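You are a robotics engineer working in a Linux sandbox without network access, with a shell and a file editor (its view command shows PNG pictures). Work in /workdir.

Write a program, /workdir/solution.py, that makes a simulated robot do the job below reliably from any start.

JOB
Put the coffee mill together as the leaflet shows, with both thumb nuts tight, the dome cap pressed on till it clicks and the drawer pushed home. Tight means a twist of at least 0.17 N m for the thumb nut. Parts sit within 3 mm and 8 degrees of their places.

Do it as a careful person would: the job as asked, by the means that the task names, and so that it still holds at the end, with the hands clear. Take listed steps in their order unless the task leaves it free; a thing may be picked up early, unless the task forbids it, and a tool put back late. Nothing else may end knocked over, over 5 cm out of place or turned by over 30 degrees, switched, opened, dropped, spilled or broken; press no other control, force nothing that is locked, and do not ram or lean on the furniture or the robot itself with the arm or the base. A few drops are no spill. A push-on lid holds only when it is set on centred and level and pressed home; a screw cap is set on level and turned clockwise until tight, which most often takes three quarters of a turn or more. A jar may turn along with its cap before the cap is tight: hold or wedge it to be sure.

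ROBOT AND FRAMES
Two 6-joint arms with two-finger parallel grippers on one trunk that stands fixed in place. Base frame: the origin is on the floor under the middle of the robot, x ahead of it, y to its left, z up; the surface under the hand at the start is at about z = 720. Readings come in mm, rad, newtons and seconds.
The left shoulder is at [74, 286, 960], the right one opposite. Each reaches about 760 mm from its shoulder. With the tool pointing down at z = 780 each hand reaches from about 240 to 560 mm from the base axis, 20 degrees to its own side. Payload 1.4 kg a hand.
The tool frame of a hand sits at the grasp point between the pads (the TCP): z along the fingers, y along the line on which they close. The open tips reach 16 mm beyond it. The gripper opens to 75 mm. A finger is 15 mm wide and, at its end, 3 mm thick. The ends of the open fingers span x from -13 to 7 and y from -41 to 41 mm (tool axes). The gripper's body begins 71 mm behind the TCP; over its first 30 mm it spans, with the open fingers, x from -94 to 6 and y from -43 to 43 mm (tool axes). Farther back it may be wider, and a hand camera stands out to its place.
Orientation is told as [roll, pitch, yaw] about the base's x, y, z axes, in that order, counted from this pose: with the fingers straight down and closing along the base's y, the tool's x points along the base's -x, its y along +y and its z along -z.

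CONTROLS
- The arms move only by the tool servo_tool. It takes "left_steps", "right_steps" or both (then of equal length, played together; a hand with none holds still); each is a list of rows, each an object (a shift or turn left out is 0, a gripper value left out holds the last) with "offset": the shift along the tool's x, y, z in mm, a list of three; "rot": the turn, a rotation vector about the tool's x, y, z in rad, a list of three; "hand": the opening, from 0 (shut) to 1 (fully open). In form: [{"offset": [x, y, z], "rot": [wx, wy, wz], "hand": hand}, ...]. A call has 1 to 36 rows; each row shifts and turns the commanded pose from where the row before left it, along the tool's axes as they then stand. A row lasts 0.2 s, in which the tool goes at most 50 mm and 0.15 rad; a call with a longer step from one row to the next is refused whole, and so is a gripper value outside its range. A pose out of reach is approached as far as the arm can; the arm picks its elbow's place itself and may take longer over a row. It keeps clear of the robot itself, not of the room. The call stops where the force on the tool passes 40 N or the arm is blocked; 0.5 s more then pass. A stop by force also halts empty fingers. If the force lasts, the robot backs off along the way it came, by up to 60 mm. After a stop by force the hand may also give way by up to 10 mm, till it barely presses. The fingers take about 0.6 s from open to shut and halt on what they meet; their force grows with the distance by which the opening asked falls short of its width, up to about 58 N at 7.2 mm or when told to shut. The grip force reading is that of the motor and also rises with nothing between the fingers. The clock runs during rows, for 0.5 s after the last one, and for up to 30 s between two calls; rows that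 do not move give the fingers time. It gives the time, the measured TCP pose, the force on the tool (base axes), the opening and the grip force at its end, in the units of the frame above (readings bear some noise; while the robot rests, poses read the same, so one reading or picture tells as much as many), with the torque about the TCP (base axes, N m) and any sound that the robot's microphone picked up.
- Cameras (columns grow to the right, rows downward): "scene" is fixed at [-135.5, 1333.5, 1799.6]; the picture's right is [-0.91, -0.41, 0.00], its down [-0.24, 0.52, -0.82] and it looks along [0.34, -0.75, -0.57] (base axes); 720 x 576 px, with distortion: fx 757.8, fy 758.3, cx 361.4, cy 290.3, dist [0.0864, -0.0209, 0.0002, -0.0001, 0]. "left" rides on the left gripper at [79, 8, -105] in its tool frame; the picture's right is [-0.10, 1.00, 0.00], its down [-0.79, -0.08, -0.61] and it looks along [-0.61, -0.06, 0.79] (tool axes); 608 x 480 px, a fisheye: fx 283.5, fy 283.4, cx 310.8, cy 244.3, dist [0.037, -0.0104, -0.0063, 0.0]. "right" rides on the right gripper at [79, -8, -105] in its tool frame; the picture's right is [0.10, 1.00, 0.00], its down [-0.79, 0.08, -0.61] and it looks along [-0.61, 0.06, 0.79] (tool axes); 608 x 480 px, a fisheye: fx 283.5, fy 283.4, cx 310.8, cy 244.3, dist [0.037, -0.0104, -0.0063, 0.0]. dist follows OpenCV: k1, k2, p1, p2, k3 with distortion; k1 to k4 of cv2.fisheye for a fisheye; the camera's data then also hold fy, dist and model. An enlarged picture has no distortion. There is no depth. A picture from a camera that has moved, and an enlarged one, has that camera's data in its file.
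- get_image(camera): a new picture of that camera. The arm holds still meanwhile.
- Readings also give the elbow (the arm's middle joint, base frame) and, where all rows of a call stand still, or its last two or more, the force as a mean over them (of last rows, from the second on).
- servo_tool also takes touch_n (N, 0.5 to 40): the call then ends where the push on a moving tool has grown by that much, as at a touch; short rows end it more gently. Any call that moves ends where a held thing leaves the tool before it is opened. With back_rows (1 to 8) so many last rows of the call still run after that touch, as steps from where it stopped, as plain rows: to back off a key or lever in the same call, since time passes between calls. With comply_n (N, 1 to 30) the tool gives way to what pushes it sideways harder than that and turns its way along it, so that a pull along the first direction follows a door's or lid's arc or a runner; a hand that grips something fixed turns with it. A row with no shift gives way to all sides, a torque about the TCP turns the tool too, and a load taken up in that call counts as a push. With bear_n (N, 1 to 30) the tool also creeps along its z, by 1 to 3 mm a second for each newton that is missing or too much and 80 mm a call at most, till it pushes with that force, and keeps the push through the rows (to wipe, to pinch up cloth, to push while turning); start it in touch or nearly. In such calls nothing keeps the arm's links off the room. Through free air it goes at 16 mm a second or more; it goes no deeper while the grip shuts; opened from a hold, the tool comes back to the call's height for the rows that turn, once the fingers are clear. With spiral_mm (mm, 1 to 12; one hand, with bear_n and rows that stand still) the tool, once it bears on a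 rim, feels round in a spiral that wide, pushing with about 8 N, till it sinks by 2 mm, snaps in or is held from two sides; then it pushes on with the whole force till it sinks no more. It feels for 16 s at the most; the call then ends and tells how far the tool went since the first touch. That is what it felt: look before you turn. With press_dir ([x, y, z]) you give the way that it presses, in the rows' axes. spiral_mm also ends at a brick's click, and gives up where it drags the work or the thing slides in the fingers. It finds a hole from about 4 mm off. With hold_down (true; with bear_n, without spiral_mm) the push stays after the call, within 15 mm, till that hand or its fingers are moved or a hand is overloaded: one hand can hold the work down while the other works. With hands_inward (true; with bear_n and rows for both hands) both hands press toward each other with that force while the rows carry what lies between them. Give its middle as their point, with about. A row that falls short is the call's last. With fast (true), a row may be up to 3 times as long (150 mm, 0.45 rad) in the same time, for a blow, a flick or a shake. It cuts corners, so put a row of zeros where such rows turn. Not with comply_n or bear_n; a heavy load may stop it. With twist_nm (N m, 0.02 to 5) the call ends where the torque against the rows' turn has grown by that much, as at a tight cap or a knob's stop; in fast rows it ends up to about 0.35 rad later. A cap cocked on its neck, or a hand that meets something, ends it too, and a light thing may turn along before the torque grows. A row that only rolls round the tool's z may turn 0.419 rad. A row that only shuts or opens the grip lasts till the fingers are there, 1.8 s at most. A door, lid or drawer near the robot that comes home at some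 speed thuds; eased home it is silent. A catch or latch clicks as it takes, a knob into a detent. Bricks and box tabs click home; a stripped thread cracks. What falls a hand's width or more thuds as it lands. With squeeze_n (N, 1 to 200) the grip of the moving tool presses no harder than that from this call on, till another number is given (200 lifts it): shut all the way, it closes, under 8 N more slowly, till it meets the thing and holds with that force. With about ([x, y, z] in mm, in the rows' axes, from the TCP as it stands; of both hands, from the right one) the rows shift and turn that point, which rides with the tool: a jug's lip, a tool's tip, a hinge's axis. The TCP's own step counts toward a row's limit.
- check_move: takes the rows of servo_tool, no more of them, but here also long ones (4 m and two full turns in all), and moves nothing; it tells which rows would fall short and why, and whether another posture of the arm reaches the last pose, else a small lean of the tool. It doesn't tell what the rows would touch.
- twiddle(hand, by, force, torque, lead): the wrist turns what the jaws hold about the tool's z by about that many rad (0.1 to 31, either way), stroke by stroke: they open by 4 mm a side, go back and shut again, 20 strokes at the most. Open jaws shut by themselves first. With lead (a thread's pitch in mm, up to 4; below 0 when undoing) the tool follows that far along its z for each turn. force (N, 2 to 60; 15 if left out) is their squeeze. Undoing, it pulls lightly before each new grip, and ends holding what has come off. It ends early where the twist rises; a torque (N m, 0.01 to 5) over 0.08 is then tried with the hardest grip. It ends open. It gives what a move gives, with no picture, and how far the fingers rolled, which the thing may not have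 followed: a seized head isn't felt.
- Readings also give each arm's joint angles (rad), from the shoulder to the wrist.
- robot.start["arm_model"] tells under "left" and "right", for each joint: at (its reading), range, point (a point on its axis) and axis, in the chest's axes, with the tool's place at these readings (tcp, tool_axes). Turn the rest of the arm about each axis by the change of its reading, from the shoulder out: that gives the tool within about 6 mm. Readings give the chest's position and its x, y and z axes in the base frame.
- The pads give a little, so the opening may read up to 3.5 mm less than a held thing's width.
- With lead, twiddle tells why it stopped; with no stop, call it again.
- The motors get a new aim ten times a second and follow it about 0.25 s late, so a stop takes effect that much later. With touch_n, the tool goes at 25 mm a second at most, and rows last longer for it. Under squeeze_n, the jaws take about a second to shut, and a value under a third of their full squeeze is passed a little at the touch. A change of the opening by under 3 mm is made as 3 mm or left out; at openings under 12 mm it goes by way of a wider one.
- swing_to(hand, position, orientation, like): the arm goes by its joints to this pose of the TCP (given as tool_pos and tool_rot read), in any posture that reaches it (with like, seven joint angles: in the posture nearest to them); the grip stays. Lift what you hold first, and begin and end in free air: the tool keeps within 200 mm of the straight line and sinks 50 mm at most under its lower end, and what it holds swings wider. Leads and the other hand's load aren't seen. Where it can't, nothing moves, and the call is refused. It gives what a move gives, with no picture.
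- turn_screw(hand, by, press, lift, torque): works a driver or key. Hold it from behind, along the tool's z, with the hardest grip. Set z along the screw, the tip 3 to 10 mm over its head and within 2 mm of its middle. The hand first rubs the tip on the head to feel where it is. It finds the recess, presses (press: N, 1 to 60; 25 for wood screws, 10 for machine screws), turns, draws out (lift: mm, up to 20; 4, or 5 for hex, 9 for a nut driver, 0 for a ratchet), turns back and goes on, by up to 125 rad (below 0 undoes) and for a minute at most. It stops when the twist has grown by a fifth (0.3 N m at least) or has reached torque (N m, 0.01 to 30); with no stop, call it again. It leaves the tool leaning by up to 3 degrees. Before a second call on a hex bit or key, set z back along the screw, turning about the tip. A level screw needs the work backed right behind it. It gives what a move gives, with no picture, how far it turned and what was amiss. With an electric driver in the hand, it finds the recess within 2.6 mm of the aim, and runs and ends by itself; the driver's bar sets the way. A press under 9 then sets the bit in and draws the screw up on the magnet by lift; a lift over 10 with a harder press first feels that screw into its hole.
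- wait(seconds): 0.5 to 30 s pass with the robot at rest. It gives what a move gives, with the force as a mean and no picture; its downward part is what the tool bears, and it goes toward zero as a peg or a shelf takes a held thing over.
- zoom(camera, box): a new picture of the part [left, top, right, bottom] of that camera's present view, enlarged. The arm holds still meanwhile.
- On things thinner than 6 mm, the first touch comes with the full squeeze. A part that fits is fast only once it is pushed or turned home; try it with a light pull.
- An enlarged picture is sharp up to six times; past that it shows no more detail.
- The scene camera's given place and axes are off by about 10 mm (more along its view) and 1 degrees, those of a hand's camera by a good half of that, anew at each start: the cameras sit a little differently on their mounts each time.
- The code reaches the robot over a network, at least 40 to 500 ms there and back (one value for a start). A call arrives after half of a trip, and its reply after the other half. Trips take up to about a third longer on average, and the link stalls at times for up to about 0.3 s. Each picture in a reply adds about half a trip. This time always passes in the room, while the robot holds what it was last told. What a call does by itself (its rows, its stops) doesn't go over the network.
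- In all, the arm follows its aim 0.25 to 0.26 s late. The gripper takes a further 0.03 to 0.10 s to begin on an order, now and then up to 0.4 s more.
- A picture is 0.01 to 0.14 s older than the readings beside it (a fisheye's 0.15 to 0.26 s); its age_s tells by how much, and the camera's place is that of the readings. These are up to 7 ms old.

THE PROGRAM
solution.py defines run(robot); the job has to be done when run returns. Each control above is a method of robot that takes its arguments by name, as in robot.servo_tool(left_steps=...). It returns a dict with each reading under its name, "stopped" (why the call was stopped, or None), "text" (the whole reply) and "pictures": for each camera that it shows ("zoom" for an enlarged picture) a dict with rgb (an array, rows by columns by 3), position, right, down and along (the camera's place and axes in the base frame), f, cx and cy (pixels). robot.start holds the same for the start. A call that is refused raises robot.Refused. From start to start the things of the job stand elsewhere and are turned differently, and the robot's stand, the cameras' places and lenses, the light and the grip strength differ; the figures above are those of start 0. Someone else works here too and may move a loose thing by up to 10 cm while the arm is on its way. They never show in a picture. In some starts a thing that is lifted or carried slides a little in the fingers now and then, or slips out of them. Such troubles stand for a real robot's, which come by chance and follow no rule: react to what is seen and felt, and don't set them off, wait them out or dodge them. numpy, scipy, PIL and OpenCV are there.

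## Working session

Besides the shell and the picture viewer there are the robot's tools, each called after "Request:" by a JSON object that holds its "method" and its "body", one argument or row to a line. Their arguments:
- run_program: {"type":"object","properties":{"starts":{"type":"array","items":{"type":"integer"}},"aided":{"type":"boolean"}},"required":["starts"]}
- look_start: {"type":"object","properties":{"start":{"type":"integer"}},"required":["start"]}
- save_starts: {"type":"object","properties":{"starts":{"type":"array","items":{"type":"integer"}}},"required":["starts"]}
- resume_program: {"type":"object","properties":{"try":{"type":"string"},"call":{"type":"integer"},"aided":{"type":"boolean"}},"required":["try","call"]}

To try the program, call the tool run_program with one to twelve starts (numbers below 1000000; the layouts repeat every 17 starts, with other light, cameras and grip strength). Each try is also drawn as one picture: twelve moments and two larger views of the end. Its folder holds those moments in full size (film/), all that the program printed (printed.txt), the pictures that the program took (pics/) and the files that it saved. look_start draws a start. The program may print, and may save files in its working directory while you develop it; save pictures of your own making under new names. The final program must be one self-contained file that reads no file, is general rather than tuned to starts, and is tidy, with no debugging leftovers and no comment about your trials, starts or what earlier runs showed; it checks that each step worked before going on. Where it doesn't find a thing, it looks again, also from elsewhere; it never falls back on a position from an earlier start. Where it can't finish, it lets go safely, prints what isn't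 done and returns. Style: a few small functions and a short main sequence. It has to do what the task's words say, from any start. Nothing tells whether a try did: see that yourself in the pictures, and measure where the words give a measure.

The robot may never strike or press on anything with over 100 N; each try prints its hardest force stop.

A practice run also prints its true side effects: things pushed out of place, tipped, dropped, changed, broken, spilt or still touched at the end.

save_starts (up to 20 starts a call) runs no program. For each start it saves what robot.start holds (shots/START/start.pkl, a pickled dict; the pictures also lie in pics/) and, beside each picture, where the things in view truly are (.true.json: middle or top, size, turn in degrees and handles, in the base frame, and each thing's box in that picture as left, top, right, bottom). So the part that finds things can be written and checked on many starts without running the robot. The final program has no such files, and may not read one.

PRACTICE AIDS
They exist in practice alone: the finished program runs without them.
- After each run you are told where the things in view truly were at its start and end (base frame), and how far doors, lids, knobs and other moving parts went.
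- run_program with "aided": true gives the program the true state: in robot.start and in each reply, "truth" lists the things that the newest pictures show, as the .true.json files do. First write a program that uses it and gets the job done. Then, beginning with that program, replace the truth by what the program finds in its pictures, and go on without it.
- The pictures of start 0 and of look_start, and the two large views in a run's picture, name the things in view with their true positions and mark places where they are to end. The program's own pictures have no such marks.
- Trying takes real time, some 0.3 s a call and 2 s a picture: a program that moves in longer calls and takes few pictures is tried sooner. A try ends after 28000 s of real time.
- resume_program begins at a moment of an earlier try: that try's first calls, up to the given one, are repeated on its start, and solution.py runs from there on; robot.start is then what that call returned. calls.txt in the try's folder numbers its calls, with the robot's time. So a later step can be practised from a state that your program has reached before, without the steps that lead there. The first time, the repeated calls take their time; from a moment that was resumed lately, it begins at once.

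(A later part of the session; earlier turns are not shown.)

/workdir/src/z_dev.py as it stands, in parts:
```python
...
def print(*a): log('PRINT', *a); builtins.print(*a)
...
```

Request:
{"method": "run_program", "body": {
  "starts": [149,150,151,152,153,154,155,156,157,158,159,160]
}}

```text
start 149: the program ran to its end; ended at 1935 s after 1167 calls; force stops 0; side effects: none; picture: runs/043_start149/film.png
truly, at the start (base frame, mm): brass bush middle [403.0, -95.0, 737.0], turned 25.0 degrees; ring burr middle [609.0, -296.0, 746.0], turned -146.0 degrees; burr spindle middle [566.0, -206.0, 777.0], turned -173.0 degrees; bean hopper middle [465.0, 148.0, 758.0], turned -90.0 degrees; notched collar middle [275.0, -319.0, 724.0], turned 130.0 degrees; mill crank middle [372.0, -219.0, 737.0], turned -102.0 degrees; grounds drawer middle [427.0, 347.0, 753.0], turned 107.0 degrees; thumb nut middle [524.0, -139.0, 739.0], turned 87.0 degrees; thumb nut middle [524.0, -285.0, 739.0], turned 172.0 degrees; dome cap middle [478.0, -207.0, 740.0], turned 97.0 degrees; coffee mill case middle [535.0, -15.0, 777.0], turned -90.0 degrees; mill board middle [500.0, -15.0, 726.0], turned -90.0 degrees
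truly, at the end (base frame, mm): burr spindle middle [537.0, -15.0, 843.0], turned 180.0 degrees; bean hopper middle [537.0, -15.0, 832.0], turned -90.0 degrees; notched collar middle [537.0, -15.0, 864.0], turned 89.0 degrees; mill crank middle [537.0, -54.0, 881.0], turned -90.0 degrees; grounds drawer middle [517.0, -15.0, 762.0], turned -90.0 degrees; thumb nut middle [590.0, -70.0, 816.0], turned 81.0 degrees; thumb nut middle [482.0, 38.0, 816.0], turned -179.0 degrees; dome cap middle [537.0, -16.0, 889.0], turned -161.0 degrees; teal gym shorts middle [609.0, -524.0, 754.0], its own corners (two of the hem, then the upper outer ends) [[563.0, -514.0, 721.0], [572.0, -643.0, 721.0], [676.0, -643.0, 725.0], [702.0, -494.0, 722.0]], the middle of its top edge [629.0, -600.0, 721.0], 18% lying open
Trying again: the bush is not where it was.
The nut is down and has borne a twist of 0.23 N m.
The nut is down and has borne a twist of 0.41 N m.
Trying again: the hand met something.
The coffee mill is put together.

start 150: the program ran to its end; ended at 1761 s after 1065 calls; force stops 0; side effects: none; picture: runs/043_start150/film.png
truly, at the start (base frame, mm): brass bush middle [451.0, -59.0, 737.0], turned 77.0 degrees; ring burr middle [608.0, -274.0, 746.0], turned 164.0 degrees; burr spindle middle [502.0, -172.0, 777.0], turned 20.0 degrees; bean hopper middle [515.0, 198.0, 758.0], turned -90.0 degrees; notched collar middle [368.0, -348.0, 724.0], turned -55.0 degrees; mill crank middle [395.0, -232.0, 735.0], turned 45.0 degrees; grounds drawer middle [446.0, 419.0, 751.0], turned 44.0 degrees; thumb nut middle [425.0, -115.0, 727.0], turned -80.0 degrees; thumb nut middle [614.0, -160.0, 739.0], turned -123.0 degrees; dome cap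 middle [569.0, -179.0, 740.0], turned -41.0 degrees; coffee mill case middle [585.0, 35.0, 777.0], turned -90.0 degrees; mill board middle [550.0, 35.0, 726.0], turned -90.0 degrees
truly, at the end (base frame, mm): ring burr middle [589.0, 35.0, 802.0], turned 179.0 degrees; burr spindle middle [589.0, 35.0, 843.0], turned 94.0 degrees; bean hopper middle [588.0, 35.0, 832.0], turned -89.0 degrees; notched collar middle [588.0, 35.0, 864.0], turned -90.0 degrees; mill crank middle [591.0, -4.0, 882.0], turned -88.0 degrees; grounds drawer middle [569.0, 34.0, 762.0], turned -90.0 degrees; thumb nut middle [534.0, 89.0, 816.0], turned 172.0 degrees; thumb nut middle [643.0, -19.0, 816.0], turned -107.0 degrees; dome cap middle [589.0, 35.0, 889.0], turned -83.0 degrees; teal gym shorts middle [659.0, -474.0, 754.0], its own corners (two of the hem, then the upper outer ends) [[613.0, -464.0, 721.0], [622.0, -593.0, 721.0], [726.0, -593.0, 725.0], [752.0, -444.0, 722.0]], the middle of its top edge [679.0, -550.0, 721.0], 18% lying open
The nut is down and has borne a twist of 0.47 N m.
The nut is down and has borne a twist of 0.59 N m.
The coffee mill is put together.

start 151: the program ran to its end; ended at 2041 s after 1320 calls; force stops 0; side effects: none; picture: runs/043_start151/film.png
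truly, at the start (base frame, mm): brass bush middle [389.0, 48.0, 725.0], turned -119.0 degrees; ring burr middle [609.0, -315.0, 746.0], turned 50.0 degrees; burr spindle middle [607.0, -187.0, 777.0], turned -123.0 degrees; bean hopper middle [430.0, 180.0, 757.0], turned 3.0 degrees; notched collar middle [361.0, -244.0, 724.0], turned 172.0 degrees; mill crank middle [465.0, -153.0, 747.0], turned 173.0 degrees; grounds drawer middle [515.0, 369.0, 754.0], turned 88.0 degrees; thumb nut middle [555.0, -211.0, 739.0], turned -67.0 degrees; thumb nut middle [379.0, -150.0, 727.0], turned -147.0 degrees; dome cap middle [412.0, -196.0, 728.0], turned -54.0 degrees; coffee mill case middle [585.0, 35.0, 777.0], turned -90.0 degrees; mill board middle [550.0, 35.0, 726.0], turned -90.0 degrees
truly, at the end (base frame, mm): ring burr middle [588.0, 34.0, 802.0], turned 91.0 degrees; burr spindle middle [589.0, 35.0, 843.0], turned -90.0 degrees; bean hopper middle [589.0, 35.0, 832.0], turned 91.0 degrees; notched collar middle [589.0, 35.0, 864.0], turned -146.0 degrees; mill crank middle [588.0, -4.0, 882.0], turned -90.0 degrees; grounds drawer middle [570.0, 35.0, 762.0], turned -89.0 degrees; thumb nut middle [534.0, 88.0, 816.0], turned -104.0 degrees; thumb nut middle [644.0, -19.0, 816.0], turned -114.0 degrees; dome cap middle [588.0, 35.0, 889.0], turned -11.0 degrees; teal gym shorts middle [659.0, -474.0, 754.0], its own corners (two of the hem, then the upper outer ends) [[613.0, -464.0, 721.0], [622.0, -593.0, 721.0], [726.0, -593.0, 725.0], [752.0, -444.0, 722.0]], the middle of its top edge [679.0, -550.0, 721.0], 18% lying open
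The nut is down and has borne a twist of 0.34 N m.
The nut is down and has borne a twist of 0.41 N m.
The coffee mill is put together.

start 152: the program ran to its end; ended at 2478 s after 1408 calls; force stops 0; side effects: none; picture: runs/043_start152/film.png
truly, at the start (base frame, mm): brass bush middle [394.0, 57.0, 725.0], turned 53.0 degrees; ring burr middle [516.0, -314.0, 746.0], turned -73.0 degrees; burr spindle middle [454.0, -114.0, 777.0], turned 81.0 degrees; bean hopper middle [515.0, 198.0, 758.0], turned -90.0 degrees; notched collar middle [370.0, -293.0, 724.0], turned 116.0 degrees; mill crank middle [386.0, -190.0, 735.0], turned 36.0 degrees; grounds drawer middle [423.0, 359.0, 751.0], turned -110.0 degrees; thumb nut middle [501.0, -173.0, 739.0], turned 18.0 degrees; thumb nut middle [559.0, -159.0, 739.0], turned -164.0 degrees; dome cap middle [607.0, -57.0, 740.0], turned 64.0 degrees; coffee mill case middle [585.0, 35.0, 777.0], turned -90.0 degrees; mill board middle [550.0, 35.0, 726.0], turned -90.0 degrees
truly, at the end (base frame, mm): ring burr middle [589.0, 36.0, 802.0], turned 1.0 degrees; burr spindle middle [591.0, 36.0, 843.0], turned 91.0 degrees; bean hopper middle [591.0, 36.0, 832.0], turned -89.0 degrees; notched collar middle [591.0, 36.0, 864.0], turned -156.0 degrees; mill crank middle [593.0, -3.0, 881.0], turned -89.0 degrees; grounds drawer middle [570.0, 35.0, 762.0], turned -89.0 degrees; thumb nut middle [645.0, -17.0, 816.0], turned 56.0 degrees; thumb nut middle [535.0, 89.0, 816.0], turned 171.0 degrees; dome cap middle [592.0, 35.0, 889.0], turned -91.0 degrees; teal gym shorts middle [659.0, -474.0, 754.0], its own corners (two of the hem, then the upper outer ends) [[613.0, -464.0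, 721.0], [622.0, -593.0, 721.0], [726.0, -593.0, 725.0], [752.0, -444.0, 722.0]], the middle of its top edge [679.0, -550.0, 721.0], 18% lying open
Trying again: the drawer is not where it was.
The nut is down and has borne a twist of 0.25 N m.
The nut is down and has borne a twist of 0.51 N m.
Trying again: the cap does not go in.
The coffee mill is put together.

start 153: the program ran to its end; ended at 1957 s after 1193 calls; force stops 0; side effects: none; picture: runs/043_start153/film.png
truly, at the start (base frame, mm): brass bush middle [350.0, -19.0, 725.0], turned 41.0 degrees; ring burr middle [621.0, -308.0, 743.0], turned -40.0 degrees; burr spindle middle [305.0, -208.0, 737.0], turned -100.0 degrees; bean hopper middle [421.0, 147.0, 758.0], turned -101.0 degrees; notched collar middle [422.0, -378.0, 732.0], turned -152.0 degrees; mill crank middle [316.0, -240.0, 735.0], turned -77.0 degrees; grounds drawer middle [402.0, 364.0, 751.0], turned 22.0 degrees; thumb nut middle [543.0, -114.0, 739.0], turned -180.0 degrees; thumb nut middle [517.0, -252.0, 739.0], turned 61.0 degrees; dome cap middle [572.0, -164.0, 740.0], turned -60.0 degrees; coffee mill case middle [535.0, -15.0, 777.0], turned -90.0 degrees; mill board middle [500.0, -15.0, 726.0], turned -90.0 degrees
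truly, at the end (base frame, mm): burr spindle middle [537.0, -16.0, 843.0], turned 0.0 degrees; bean hopper middle [538.0, -15.0, 832.0], turned -90.0 degrees; notched collar middle [537.0, -15.0, 864.0], turned -57.0 degrees; mill crank middle [538.0, -54.0, 882.0], turned -90.0 degrees; grounds drawer middle [517.0, -16.0, 762.0], turned -90.0 degrees; thumb nut middle [591.0, -69.0, 816.0], turned 121.0 degrees; thumb nut middle [483.0, 39.0, 816.0], turned 51.0 degrees; dome cap middle [537.0, -16.0, 889.0], turned -48.0 degrees; teal gym shorts middle [609.0, -524.0, 754.0], its own corners (two of the hem, then the upper outer ends) [[563.0, -514.0, 721.0], [572.0, -643.0, 721.0], [676.0, -643.0, 725.0], [702.0, -494.0, 722.0]], the middle of its top edge [629.0, -600.0, 721.0], 18% lying open
The nut is down and has borne a twist of 0.49 N m.
The nut is down and has borne a twist of 0.47 N m.
The coffee mill is put together.

start 154: the program ran to its end; ended at 2019 s after 1239 calls; force stops 0; side effects: none; picture: runs/043_start154/film.png
truly, at the start (base frame, mm): brass bush middle [407.0, 49.0, 737.0], turned 86.0 degrees; ring burr middle [533.0, -280.0, 746.0], turned 29.0 degrees; burr spindle middle [352.0, -196.0, 765.0], turned 103.0 degrees; bean hopper middle [465.0, 198.0, 758.0], turned -90.0 degrees; notched collar middle [338.0, -281.0, 724.0], turned 56.0 degrees; mill crank middle [381.0, -101.0, 747.0], turned -29.0 degrees; grounds drawer middle [490.0, 433.0, 749.0], turned 53.0 degrees; thumb nut middle [560.0, -72.0, 739.0], turned 101.0 degrees; thumb nut middle [523.0, -117.0, 739.0], turned 30.0 degrees; dome cap middle [395.0, -211.0, 740.0], turned -56.0 degrees; coffee mill case middle [535.0, 35.0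, 777.0], turned -90.0 degrees; mill board middle [500.0, 35.0, 726.0], turned -90.0 degrees
truly, at the end (base frame, mm): ring burr middle [536.0, 35.0, 802.0], turned 90.0 degrees; burr spindle middle [537.0, 34.0, 843.0], turned 91.0 degrees; bean hopper middle [538.0, 34.0, 832.0], turned -90.0 degrees; notched collar middle [537.0, 34.0, 864.0], turned 36.0 degrees; mill crank middle [537.0, -5.0, 881.0], turned -89.0 degrees; grounds drawer middle [517.0, 36.0, 762.0], turned -90.0 degrees; thumb nut middle [483.0, 89.0, 816.0], turned 44.0 degrees; thumb nut middle [591.0, -19.0, 816.0], turned -8.0 degrees; dome cap middle [537.0, 33.0, 889.0], turned 15.0 degrees; teal gym shorts middle [609.0, -474.0, 754.0], its own corners (two of the hem, then the upper outer ends) [[563.0, -464.0, 721.0], [572.0, -593.0, 721.0], [676.0, -593.0, 725.0], [702.0, -444.0, 722.0]], the middle of its top edge [629.0, -550.0, 721.0], 18% lying open
The nut is down and has borne a twist of 0.25 N m.
The nut is down and has borne a twist of 0.54 N m.
Trying again: the cap is not where it was.
The coffee mill is put together.

start 155: the program ran to its end; ended at 1895 s after 1251 calls; force stops 0; side effects: none; picture: runs/043_start155/film.png
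truly, at the start (base frame, mm): brass bush middle [434.0, -24.0, 737.0], turned -85.0 degrees; ring burr middle [475.0, -334.0, 742.0], turned -175.0 degrees; burr spindle middle [531.0, -160.0, 777.0], turned -127.0 degrees; bean hopper middle [465.0, 198.0, 758.0], turned -90.0 degrees; notched collar middle [388.0, -323.0, 733.0], turned 50.0 degrees; mill crank middle [439.0, -195.0, 747.0], turned 64.0 degrees; grounds drawer middle [513.0, 393.0, 754.0], turned 160.0 degrees; thumb nut middle [379.0, -173.0, 729.0], turned 170.0 degrees; thumb nut middle [545.0, -99.0, 739.0], turned 42.0 degrees; dome cap middle [547.0, -214.0, 740.0], turned -117.0 degrees; coffee mill case middle [535.0, 35.0, 777.0], turned -90.0 degrees; mill board middle [500.0, 35.0, 726.0], turned -90.0 degrees; teal gym shorts middle [609.0, -474.0, 754.0], its own corners (two of the hem, then the upper outer ends) [[563.0, -464.0, 721.0], [572.0, -593.0, 721.0], [676.0, -593.0, 725.0], [702.0, -444.0, 722.0]], the middle of its top edge [629.0, -550.0, 721.0], 18% lying open
truly, at the end (base frame, mm): ring burr middle [539.0, 39.0, 802.0], turned -89.0 degrees; burr spindle middle [539.0, 38.0, 843.0], turned -178.0 degrees; bean hopper middle [540.0, 39.0, 832.0], turned -88.0 degrees; notched collar middle [539.0, 38.0, 864.0], turned -178.0 degrees; mill crank middle [540.0, -1.0, 881.0], turned -88.0 degrees; grounds drawer middle [519.0, 38.0, 762.0], turned -89.0 degrees; thumb nut middle [483.0, 90.0, 816.0], turned -154.0 degrees; thumb nut middle [594.0, -15.0, 816.0], turned 1.0 degrees; dome cap middle [539.0, 38.0, 889.0], turned -148.0 degrees; teal gym shorts middle [609.0, -474.0, 754.0], its own corners (two of the hem, then the upper outer ends) [[563.0, -464.0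, 721.0], [572.0, -593.0, 721.0], [676.0, -593.0, 725.0], [702.0, -444.0, 722.0]], the middle of its top edge [629.0, -550.0, 721.0], 18% lying open
The nut is down and has borne a twist of 0.25 N m.
The nut is down and has borne a twist of 0.46 N m.
Trying again: the hand was stopped on its way.
The coffee mill is put together.

start 156: the program ran to its end; ended at 1823 s after 1095 calls; force stops 0; side effects: none; picture: runs/043_start156/film.png
truly, at the start (base frame, mm): brass bush middle [441.0, -89.0, 737.0], turned -54.0 degrees; ring burr middle [570.0, -383.0, 742.0], turned -18.0 degrees; burr spindle middle [550.0, -149.0, 777.0], turned -99.0 degrees; bean hopper middle [515.0, 148.0, 758.0], turned -90.0 degrees; notched collar middle [460.0, -446.0, 724.0], turned -7.0 degrees; mill crank middle [422.0, -237.0, 732.0], turned -87.0 degrees; grounds drawer middle [467.0, 376.0, 749.0], turned 155.0 degrees; thumb nut middle [500.0, -271.0, 739.0], turned 4.0 degrees; thumb nut middle [386.0, -191.0, 727.0], turned -59.0 degrees; dome cap middle [479.0, -198.0, 740.0], turned 102.0 degrees; mill board middle [550.0, -15.0, 726.0], turned -90.0 degrees; coffee mill case middle [585.0, -15.0, 777.0], turned -90.0 degrees
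truly, at the end (base frame, mm): burr spindle middle [588.0, -15.0, 843.0], turned 0.0 degrees; bean hopper middle [588.0, -15.0, 832.0], turned -90.0 degrees; notched collar middle [588.0, -15.0, 864.0], turned -34.0 degrees; mill crank middle [588.0, -54.0, 882.0], turned -90.0 degrees; grounds drawer middle [568.0, -17.0, 762.0], turned -90.0 degrees; thumb nut middle [533.0, 38.0, 816.0], turned -39.0 degrees; thumb nut middle [642.0, -69.0, 816.0], turned 1.0 degrees; dome cap middle [588.0, -16.0, 889.0], turned -173.0 degrees; teal gym shorts middle [659.0, -524.0, 754.0], its own corners (two of the hem, then the upper outer ends) [[613.0, -514.0, 721.0], [622.0, -643.0, 721.0], [726.0, -643.0, 725.0], [752.0, -494.0, 722.0]], the middle of its top edge [679.0, -600.0, 721.0], 18% lying open
The nut is down and has borne a twist of 0.29 N m.
The nut is down and has borne a twist of 0.33 N m.
The coffee mill is put together.

start 157: the program ran to its end; ended at 2035 s after 1100 calls; force stops 0; side effects: none; picture: runs/043_start157/film.png
truly, at the start (base frame, mm): brass bush middle [396.0, -42.0, 737.0], turned -170.0 degrees; ring burr middle [598.0, -329.0, 746.0], turned 125.0 degrees; burr spindle middle [407.0, -252.0, 777.0], turned -62.0 degrees; bean hopper middle [465.0, 148.0, 758.0], turned -90.0 degrees; notched collar middle [414.0, -446.0, 724.0], turned -27.0 degrees; mill crank middle [371.0, -186.0, 744.0], turned 26.0 degrees; grounds drawer middle [367.0, 333.0, 750.0], turned -75.0 degrees; thumb nut middle [340.0, -271.0, 727.0], turned 33.0 degrees; thumb nut middle [536.0, -147.0, 739.0], turned -152.0 degrees; dome cap middle [472.0, -267.0, 740.0], turned -90.0 degrees; coffee mill case middle [535.0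, -15.0, 777.0], turned -90.0 degrees; mill board middle [500.0, -15.0, 726.0], turned -90.0 degrees
truly, at the end (base frame, mm): burr spindle middle [537.0, -16.0, 843.0], turned -87.0 degrees; bean hopper middle [537.0, -15.0, 832.0], turned -89.0 degrees; notched collar middle [537.0, -16.0, 864.0], turned -29.0 degrees; mill crank middle [538.0, -55.0, 881.0], turned -87.0 degrees; grounds drawer middle [517.0, -17.0, 762.0], turned -90.0 degrees; thumb nut middle [483.0, 39.0, 816.0], turned -27.0 degrees; thumb nut middle [591.0, -69.0, 816.0], turned -178.0 degrees; dome cap middle [536.0, -17.0, 889.0], turned -120.0 degrees; teal gym shorts middle [609.0, -524.0, 754.0], its own corners (two of the hem, then the upper outer ends) [[563.0, -514.0, 721.0], [572.0, -643.0, 721.0], [676.0, -643.0, 725.0], [702.0, -494.0, 722.0]], the middle of its top edge [629.0, -600.0, 721.0], 18% lying open
The nut is down and has borne a twist of 0.81 N m.
The nut is down and has borne a twist of 0.61 N m.
The coffee mill is put together.

start 158: the program ran to its end; ended at 1912 s after 1083 calls; force stops 0; side effects: none; picture: runs/043_start158/film.png
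truly, at the start (base frame, mm): brass bush middle [389.0, -94.0, 725.0], turned -6.0 degrees; ring burr middle [646.0, -291.0, 746.0], turned -40.0 degrees; burr spindle middle [575.0, -205.0, 777.0], turned -174.0 degrees; bean hopper middle [515.0, 98.0, 758.0], turned -90.0 degrees; notched collar middle [484.0, -349.0, 736.0], turned -157.0 degrees; mill crank middle [468.0, -266.0, 747.0], turned -90.0 degrees; grounds drawer middle [513.0, 284.0, 754.0], turned -42.0 degrees; thumb nut middle [514.0, -168.0, 739.0], turned -40.0 degrees; thumb nut middle [405.0, -257.0, 727.0], turned -135.0 degrees; dome cap middle [404.0, -325.0, 728.0], turned -156.0 degrees; coffee mill case middle [585.0, -65.0, 777.0], turned -90.0 degrees; mill board middle [550.0, -65.0, 726.0], turned -90.0 degrees
truly, at the end (base frame, mm): ring burr middle [588.0, -66.0, 802.0], turned 0.0 degrees; burr spindle middle [589.0, -65.0, 843.0], turned -180.0 degrees; bean hopper middle [589.0, -64.0, 832.0], turned -89.0 degrees; notched collar middle [589.0, -65.0, 864.0], turned -90.0 degrees; mill crank middle [588.0, -104.0, 881.0], turned -90.0 degrees; grounds drawer middle [569.0, -67.0, 762.0], turned -90.0 degrees; thumb nut middle [534.0, -12.0, 816.0], turned -122.0 degrees; thumb nut middle [643.0, -119.0, 816.0], turned -102.0 degrees; dome cap middle [589.0, -65.0, 889.0], turned 153.0 degrees; teal gym shorts middle [659.0, -574.0, 754.0], its own corners (two of the hem, then the upper outer ends) [[613.0, -564.0, 721.0], [622.0, -693.0, 721.0], [726.0, -693.0, 725.0], [752.0, -544.0, 722.0]], the middle of its top edge [679.0, -650.0, 721.0], 18% lying open
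The nut is down and has borne a twist of 0.30 N m.
The nut is down and has borne a twist of 0.37 N m.
The coffee mill is put together.

start 159: the program ran to its end; ended at 1846 s after 1125 calls; force stops 0; side effects: none; picture: runs/043_start159/film.png
truly, at the start (base frame, mm): brass bush middle [337.0, 61.0, 725.0], turned 132.0 degrees; ring burr middle [569.0, -314.0, 746.0], turned 98.0 degrees; burr spindle middle [491.0, -73.0, 777.0], turned 116.0 degrees; bean hopper middle [465.0, 198.0, 758.0], turned -90.0 degrees; notched collar middle [314.0, -256.0, 724.0], turned 124.0 degrees; mill crank middle [498.0, -242.0, 747.0], turned -15.0 degrees; grounds drawer middle [476.0, 403.0, 752.0], turned -170.0 degrees; thumb nut middle [326.0, -188.0, 727.0], turned -69.0 degrees; thumb nut middle [518.0, -150.0, 739.0], turned -16.0 degrees; dome cap middle [574.0, -155.0, 740.0], turned -107.0 degrees; coffee mill case middle [535.0, 35.0, 777.0], turned -90.0 degrees; mill board middle [500.0, 35.0, 726.0], turned -90.0 degrees; teal gym shorts middle [609.0, -474.0, 754.0], its own corners (two of the hem, then the upper outer ends) [[563.0, -464.0, 721.0], [572.0, -593.0, 721.0], [676.0, -593.0, 725.0], [702.0, -444.0, 722.0]], the middle of its top edge [629.0, -550.0, 721.0], 18% lying open
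truly, at the end (base frame, mm): burr spindle middle [538.0, 35.0, 843.0], turned 91.0 degrees; bean hopper middle [538.0, 36.0, 832.0], turned -89.0 degrees; notched collar middle [538.0, 35.0, 864.0], turned -178.0 degrees; mill crank middle [538.0, -4.0, 881.0], turned -89.0 degrees; grounds drawer middle [518.0, 34.0, 762.0], turned -89.0 degrees; thumb nut middle [483.0, 89.0, 816.0], turned -56.0 degrees; thumb nut middle [592.0, -18.0, 816.0], turned -106.0 degrees; teal gym shorts middle [609.0, -474.0, 753.0], its own corners (two of the hem, then the upper outer ends) [[563.0, -464.0, 721.0], [572.0, -593.0, 721.0], [676.0, -593.0, 725.0], [702.0, -444.0, 722.0]], the middle of its top edge [629.0, -550.0, 721.0], 18% lying open
Trying again: the burr is not where it was.
The nut is down and has borne a twist of 0.33 N m.
Trying again: the nut is not where it was.
The nut is down and has borne a twist of 0.64 N m.
The coffee mill is put together.

start 160: the program ran to its end; ended at 1826 s after 1189 calls; force stops 0; side effects: none; picture: runs/043_start160/film.png
truly, at the start (base frame, mm): brass bush middle [320.0, 27.0, 725.0], turned 24.0 degrees; ring burr middle [563.0, -377.0, 744.0], turned -57.0 degrees; burr spindle middle [484.0, -203.0, 777.0], turned 127.0 degrees; bean hopper middle [465.0, 148.0, 758.0], turned -90.0 degrees; notched collar middle [427.0, -428.0, 724.0], turned 172.0 degrees; mill crank middle [402.0, -218.0, 747.0], turned -141.0 degrees; grounds drawer middle [483.0, 325.0, 754.0], turned -54.0 degrees; thumb nut middle [483.0, -131.0, 739.0], turned -105.0 degrees; thumb nut middle [550.0, -186.0, 739.0], turned 99.0 degrees; dome cap middle [567.0, -265.0, 740.0], turned -122.0 degrees; coffee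 mill case middle [535.0, -15.0, 777.0], turned -90.0 degrees; mill board middle [500.0, -15.0, 726.0], turned -90.0 degrees; teal gym shorts middle [609.0, -524.0, 754.0], its own corners (two of the hem, then the upper outer ends) [[563.0, -514.0, 721.0], [572.0, -643.0, 721.0], [676.0, -643.0, 725.0], [702.0, -494.0, 722.0]], the middle of its top edge [629.0, -600.0, 721.0], 18% lying open
truly, at the end (base frame, mm): burr spindle middle [537.0, -16.0, 843.0], turned 92.0 degrees; bean hopper middle [537.0, -15.0, 832.0], turned -89.0 degrees; notched collar middle [536.0, -16.0, 864.0], turned 147.0 degrees; mill crank middle [537.0, -55.0, 881.0], turned -89.0 degrees; grounds drawer middle [517.0, -17.0, 762.0], turned -90.0 degrees; thumb nut middle [482.0, 39.0, 816.0], turned -177.0 degrees; thumb nut middle [590.0, -69.0, 816.0], turned 110.0 degrees; dome cap middle [536.0, -17.0, 889.0], turned -131.0 degrees; teal gym shorts middle [609.0, -524.0, 753.0], its own corners (two of the hem, then the upper outer ends) [[563.0, -514.0, 721.0], [572.0, -644.0, 721.0], [676.0, -643.0, 725.0], [702.0, -494.0, 722.0]], the middle of its top edge [629.0, -600.0, 721.0], 18% lying open
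The nut is down and has borne a twist of 0.32 N m.
The nut is down and has borne a twist of 0.38 N m.
The coffee mill is put together.
```

```bash
cd /workdir; cmp solution.py old/v11/solution_final.py && echo "solution = v11 final"; ls runs/043_start159 runs/043_start159/film; ls runs/043_start159/pics | tail -24 | grep png | tr '\n' ' '; for s in 149 155; do echo; echo $s; grep -vE "s (servo_tool|wait|zoom|get_image|swing_to)$" runs/043_start$s/calls.txt | head; done
```

```text
solution = v11 final
runs/043_start159:
calls.txt
film
film.png
pics
printed.txt
solution.py

runs/043_start159/film:
00_0s.png
01_47s.png
02_95s.png
03_169s.png
04_263s.png
05_406s.png
06_656s.png
07_811s.png
08_1003s.png
09_1241s.png
10_1534s.png
11_1846s.png
928_zoom.png 943_left.png 944_zoom.png 955_left.png 956_zoom.png 961_zoom.png 968_zoom.png 973_zoom.png 979_left.png 980_zoom.png 984_left.png 999_left.png 
149

155
```

View /workdir/runs/043_start159/film.png

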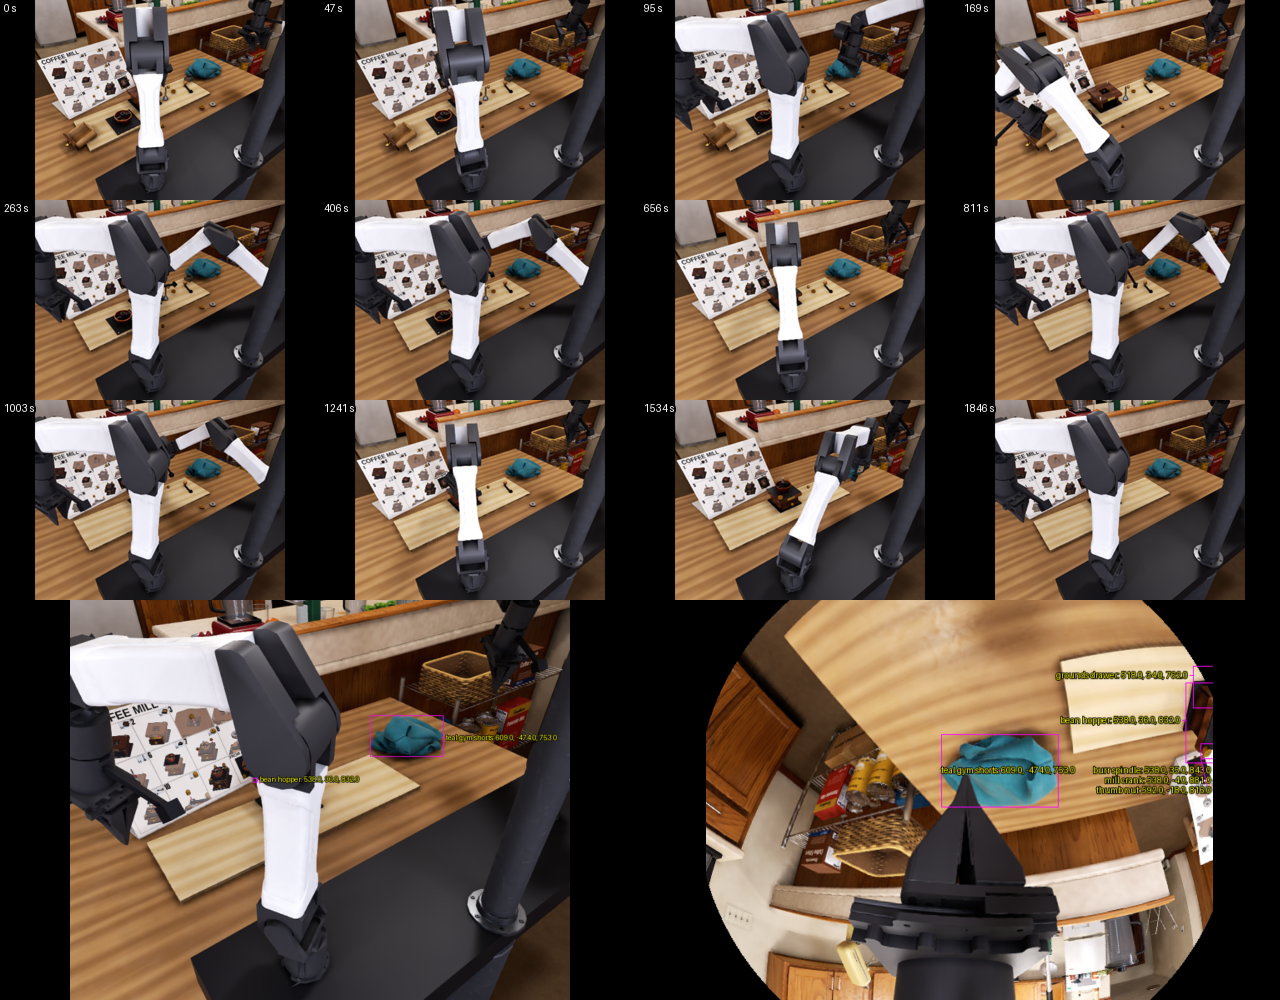

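```bash
cd /workdir; python - <<'E'
import glob,cv2,numpy as np,os
ims=[]
for s in range(149,161):
    z=sorted(glob.glob(f'runs/043_start{s}/pics/*_zoom.png'),key=lambda f:int(os.path.basename(f).split('_')[0]))
    print(s,[os.path.basename(f)[:-9] for f in z[-4:]])
    for f in z[-3:]:
        im=cv2.imread(f)[::-1,::-1]; im=(255*(im/255.)**.65).astype(np.uint8); im=cv2.resize(im,(215,215),interpolation=cv2.INTER_AREA)
        cv2.putText(im,str(s),(4,16),0,.55,(0,255,0),2); ims.append(im)
cv2.imwrite('/tmp/end.png',np.vstack([np.hstack(ims[k:k+6]) for k in range(0,36,6)]))
E
awk '{print}' runs/043_start155/calls.txt | tail -150 | grep -nE "swing_to|get_image" | tr '\n' ';' | cut -c1-1500
```

```text
149 ['1214', '1223', '1229', '1234']
150 ['1107', '1117', '1123', '1130']
151 ['1364', '1373', '1381', '1388']
152 ['1457', '1462', '1472', '1480']
153 ['1240', '1248', '1254', '1259']
154 ['1281', '1291', '1297', '1304']
155 ['1293', '1303', '1309', '1316']
156 ['1142', '1151', '1157', '1162']
157 ['1145', '1154', '1160', '1165']
158 ['1131', '1137', '1142', '1147']
159 ['1169', '1178', '1184', '1191']
160 ['1233', '1242', '1248', '1253']
4:1105 1695.8 s swing_to;6:1107 1698.4 s swing_to;8:1109 1703.0 s swing_to;11:1112 1707.2 s get_image;13:1114 1710.2 s swing_to;15:1116 1714.0 s swing_to;30:1131 1735.5 s swing_to;33:1134 1742.2 s get_image;38:1139 1746.0 s get_image;50:1151 1768.3 s get_image;56:1157 1773.1 s get_image;58:1159 1774.9 s swing_to;60:1161 1779.3 s swing_to;73:1174 1792.8 s get_image;79:1180 1799.9 s get_image;82:1183 1804.1 s swing_to;97:1198 1823.8 s swing_to;100:1201 1828.2 s get_image;106:1207 1832.8 s get_image;109:1210 1835.2 s get_image;115:1216 1840.9 s get_image;124:1225 1862.1 s get_image;134:1235 1873.6 s get_image;137:1238 1876.2 s swing_to;140:1241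 1879.1 s get_image;142:1243 1880.5 s swing_to;144:1245 1884.9 s swing_to;147:1248 1890.2 s get_image;149:1250 1891.5 s swing_to;
```

View /tmp/end.png

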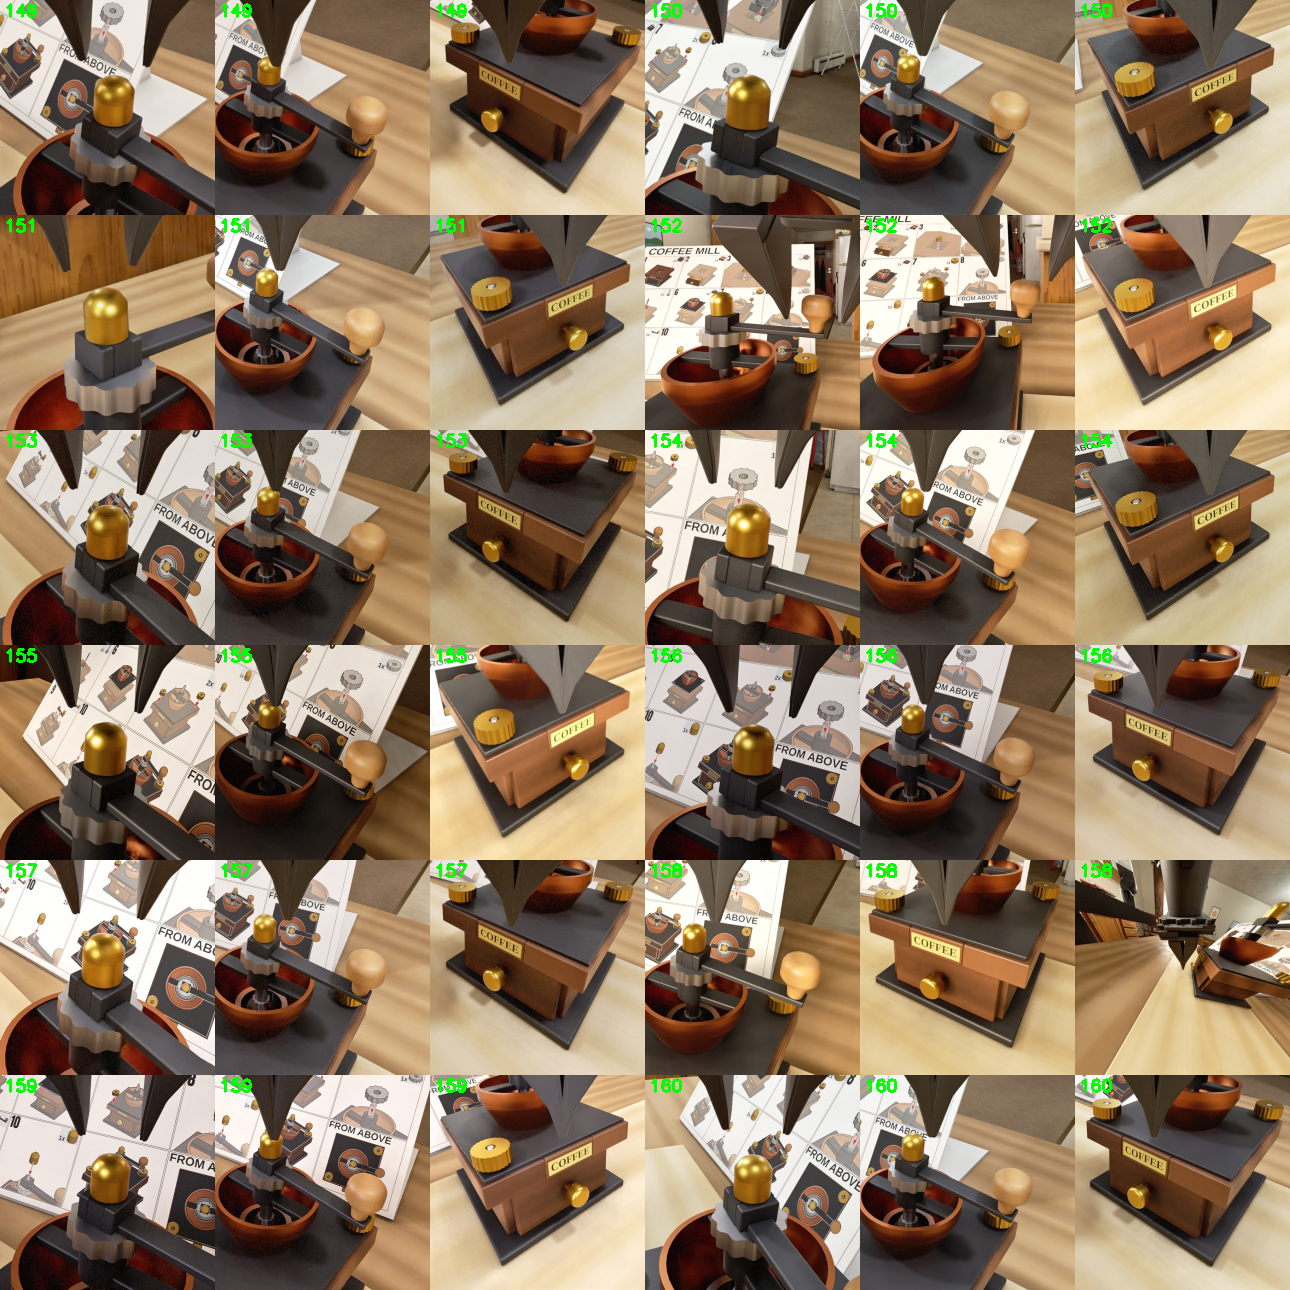

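```bash
cd /workdir; python - <<'E'
import glob,cv2,numpy as np,os
ims=[]
for s,n in (149,48),(155,48):
    z=sorted(glob.glob(f'runs/043_start{s}/pics/*_zoom.png'),key=lambda f:int(os.path.basename(f).split('_')[0]))
    for f in z[-n-3:-3]:
        im=cv2.imread(f)[::-1,::-1]; im=(255*(im/255.)**.65).astype(np.uint8); im=cv2.resize(im,(130,130),interpolation=cv2.INTER_AREA)
        cv2.putText(im,os.path.basename(f)[:-9],(4,13),0,.45,(0,255,0) if s==149 else (255,0,255),2); ims.append(im)
cv2.imwrite('/tmp/seq.png',np.vstack([np.hstack(ims[k:k+12]) for k in range(0,96,12)]))
E
```

```text
(no output)
```

View /tmp/seq.png

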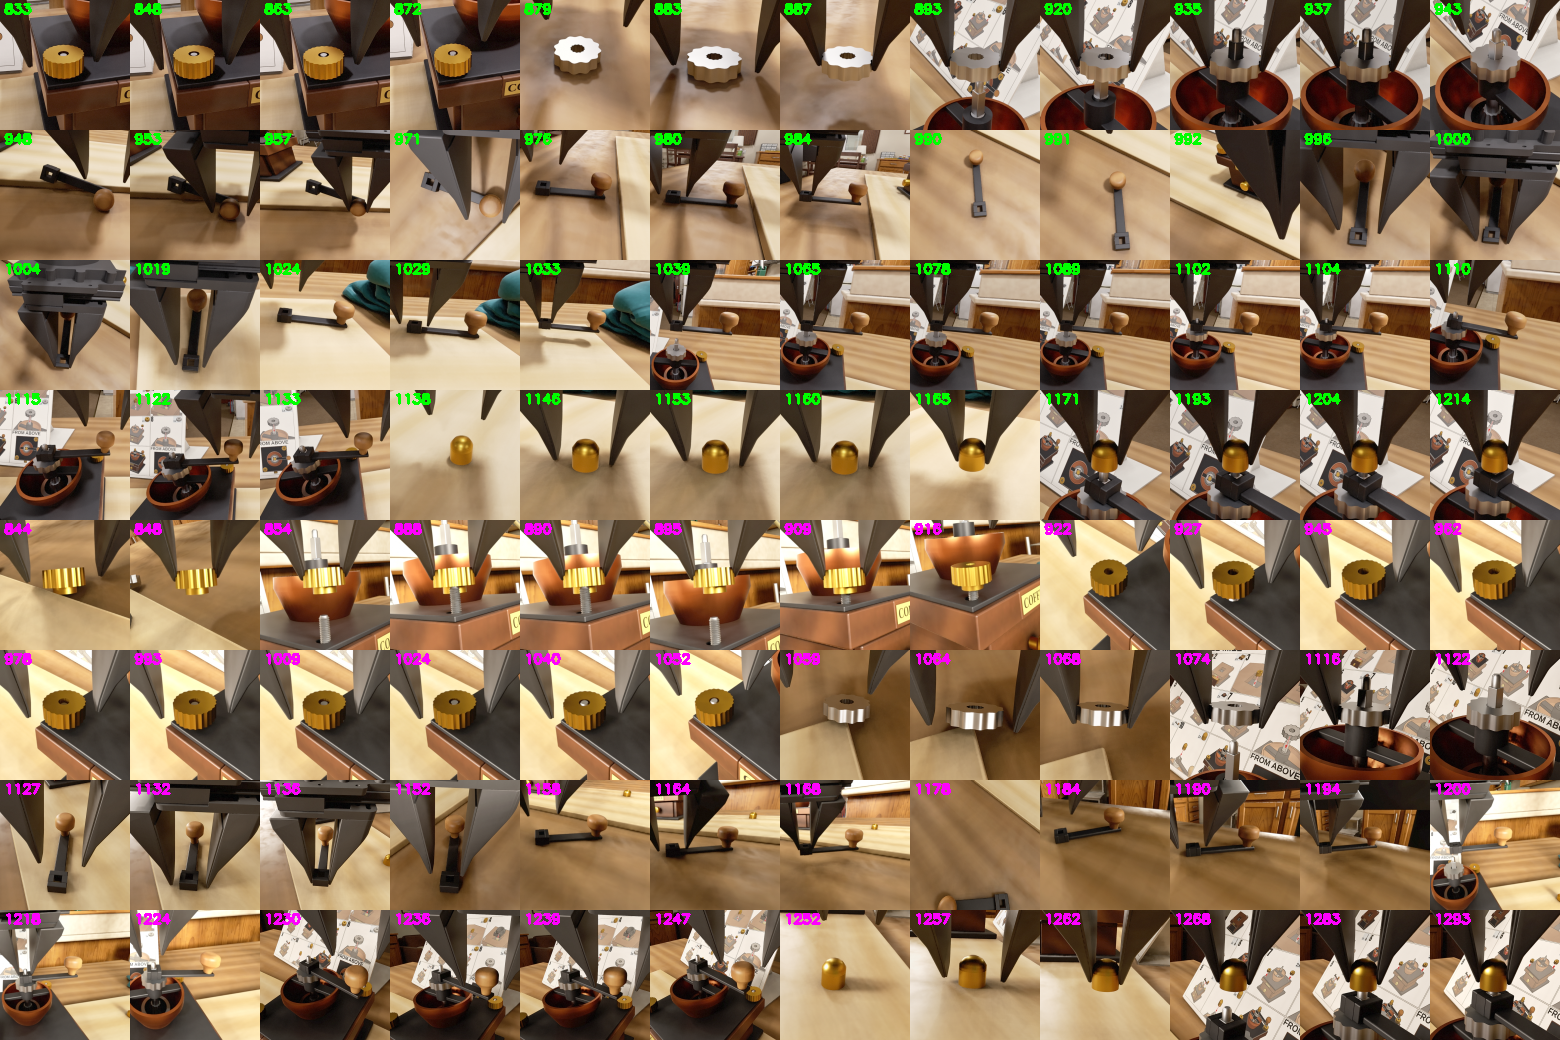

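```bash
cd /workdir; cmp solution.py runs/043_start160/solution.py && echo "solution.py is the file that was tried"
```

```text
solution.py is the file that was tried
```

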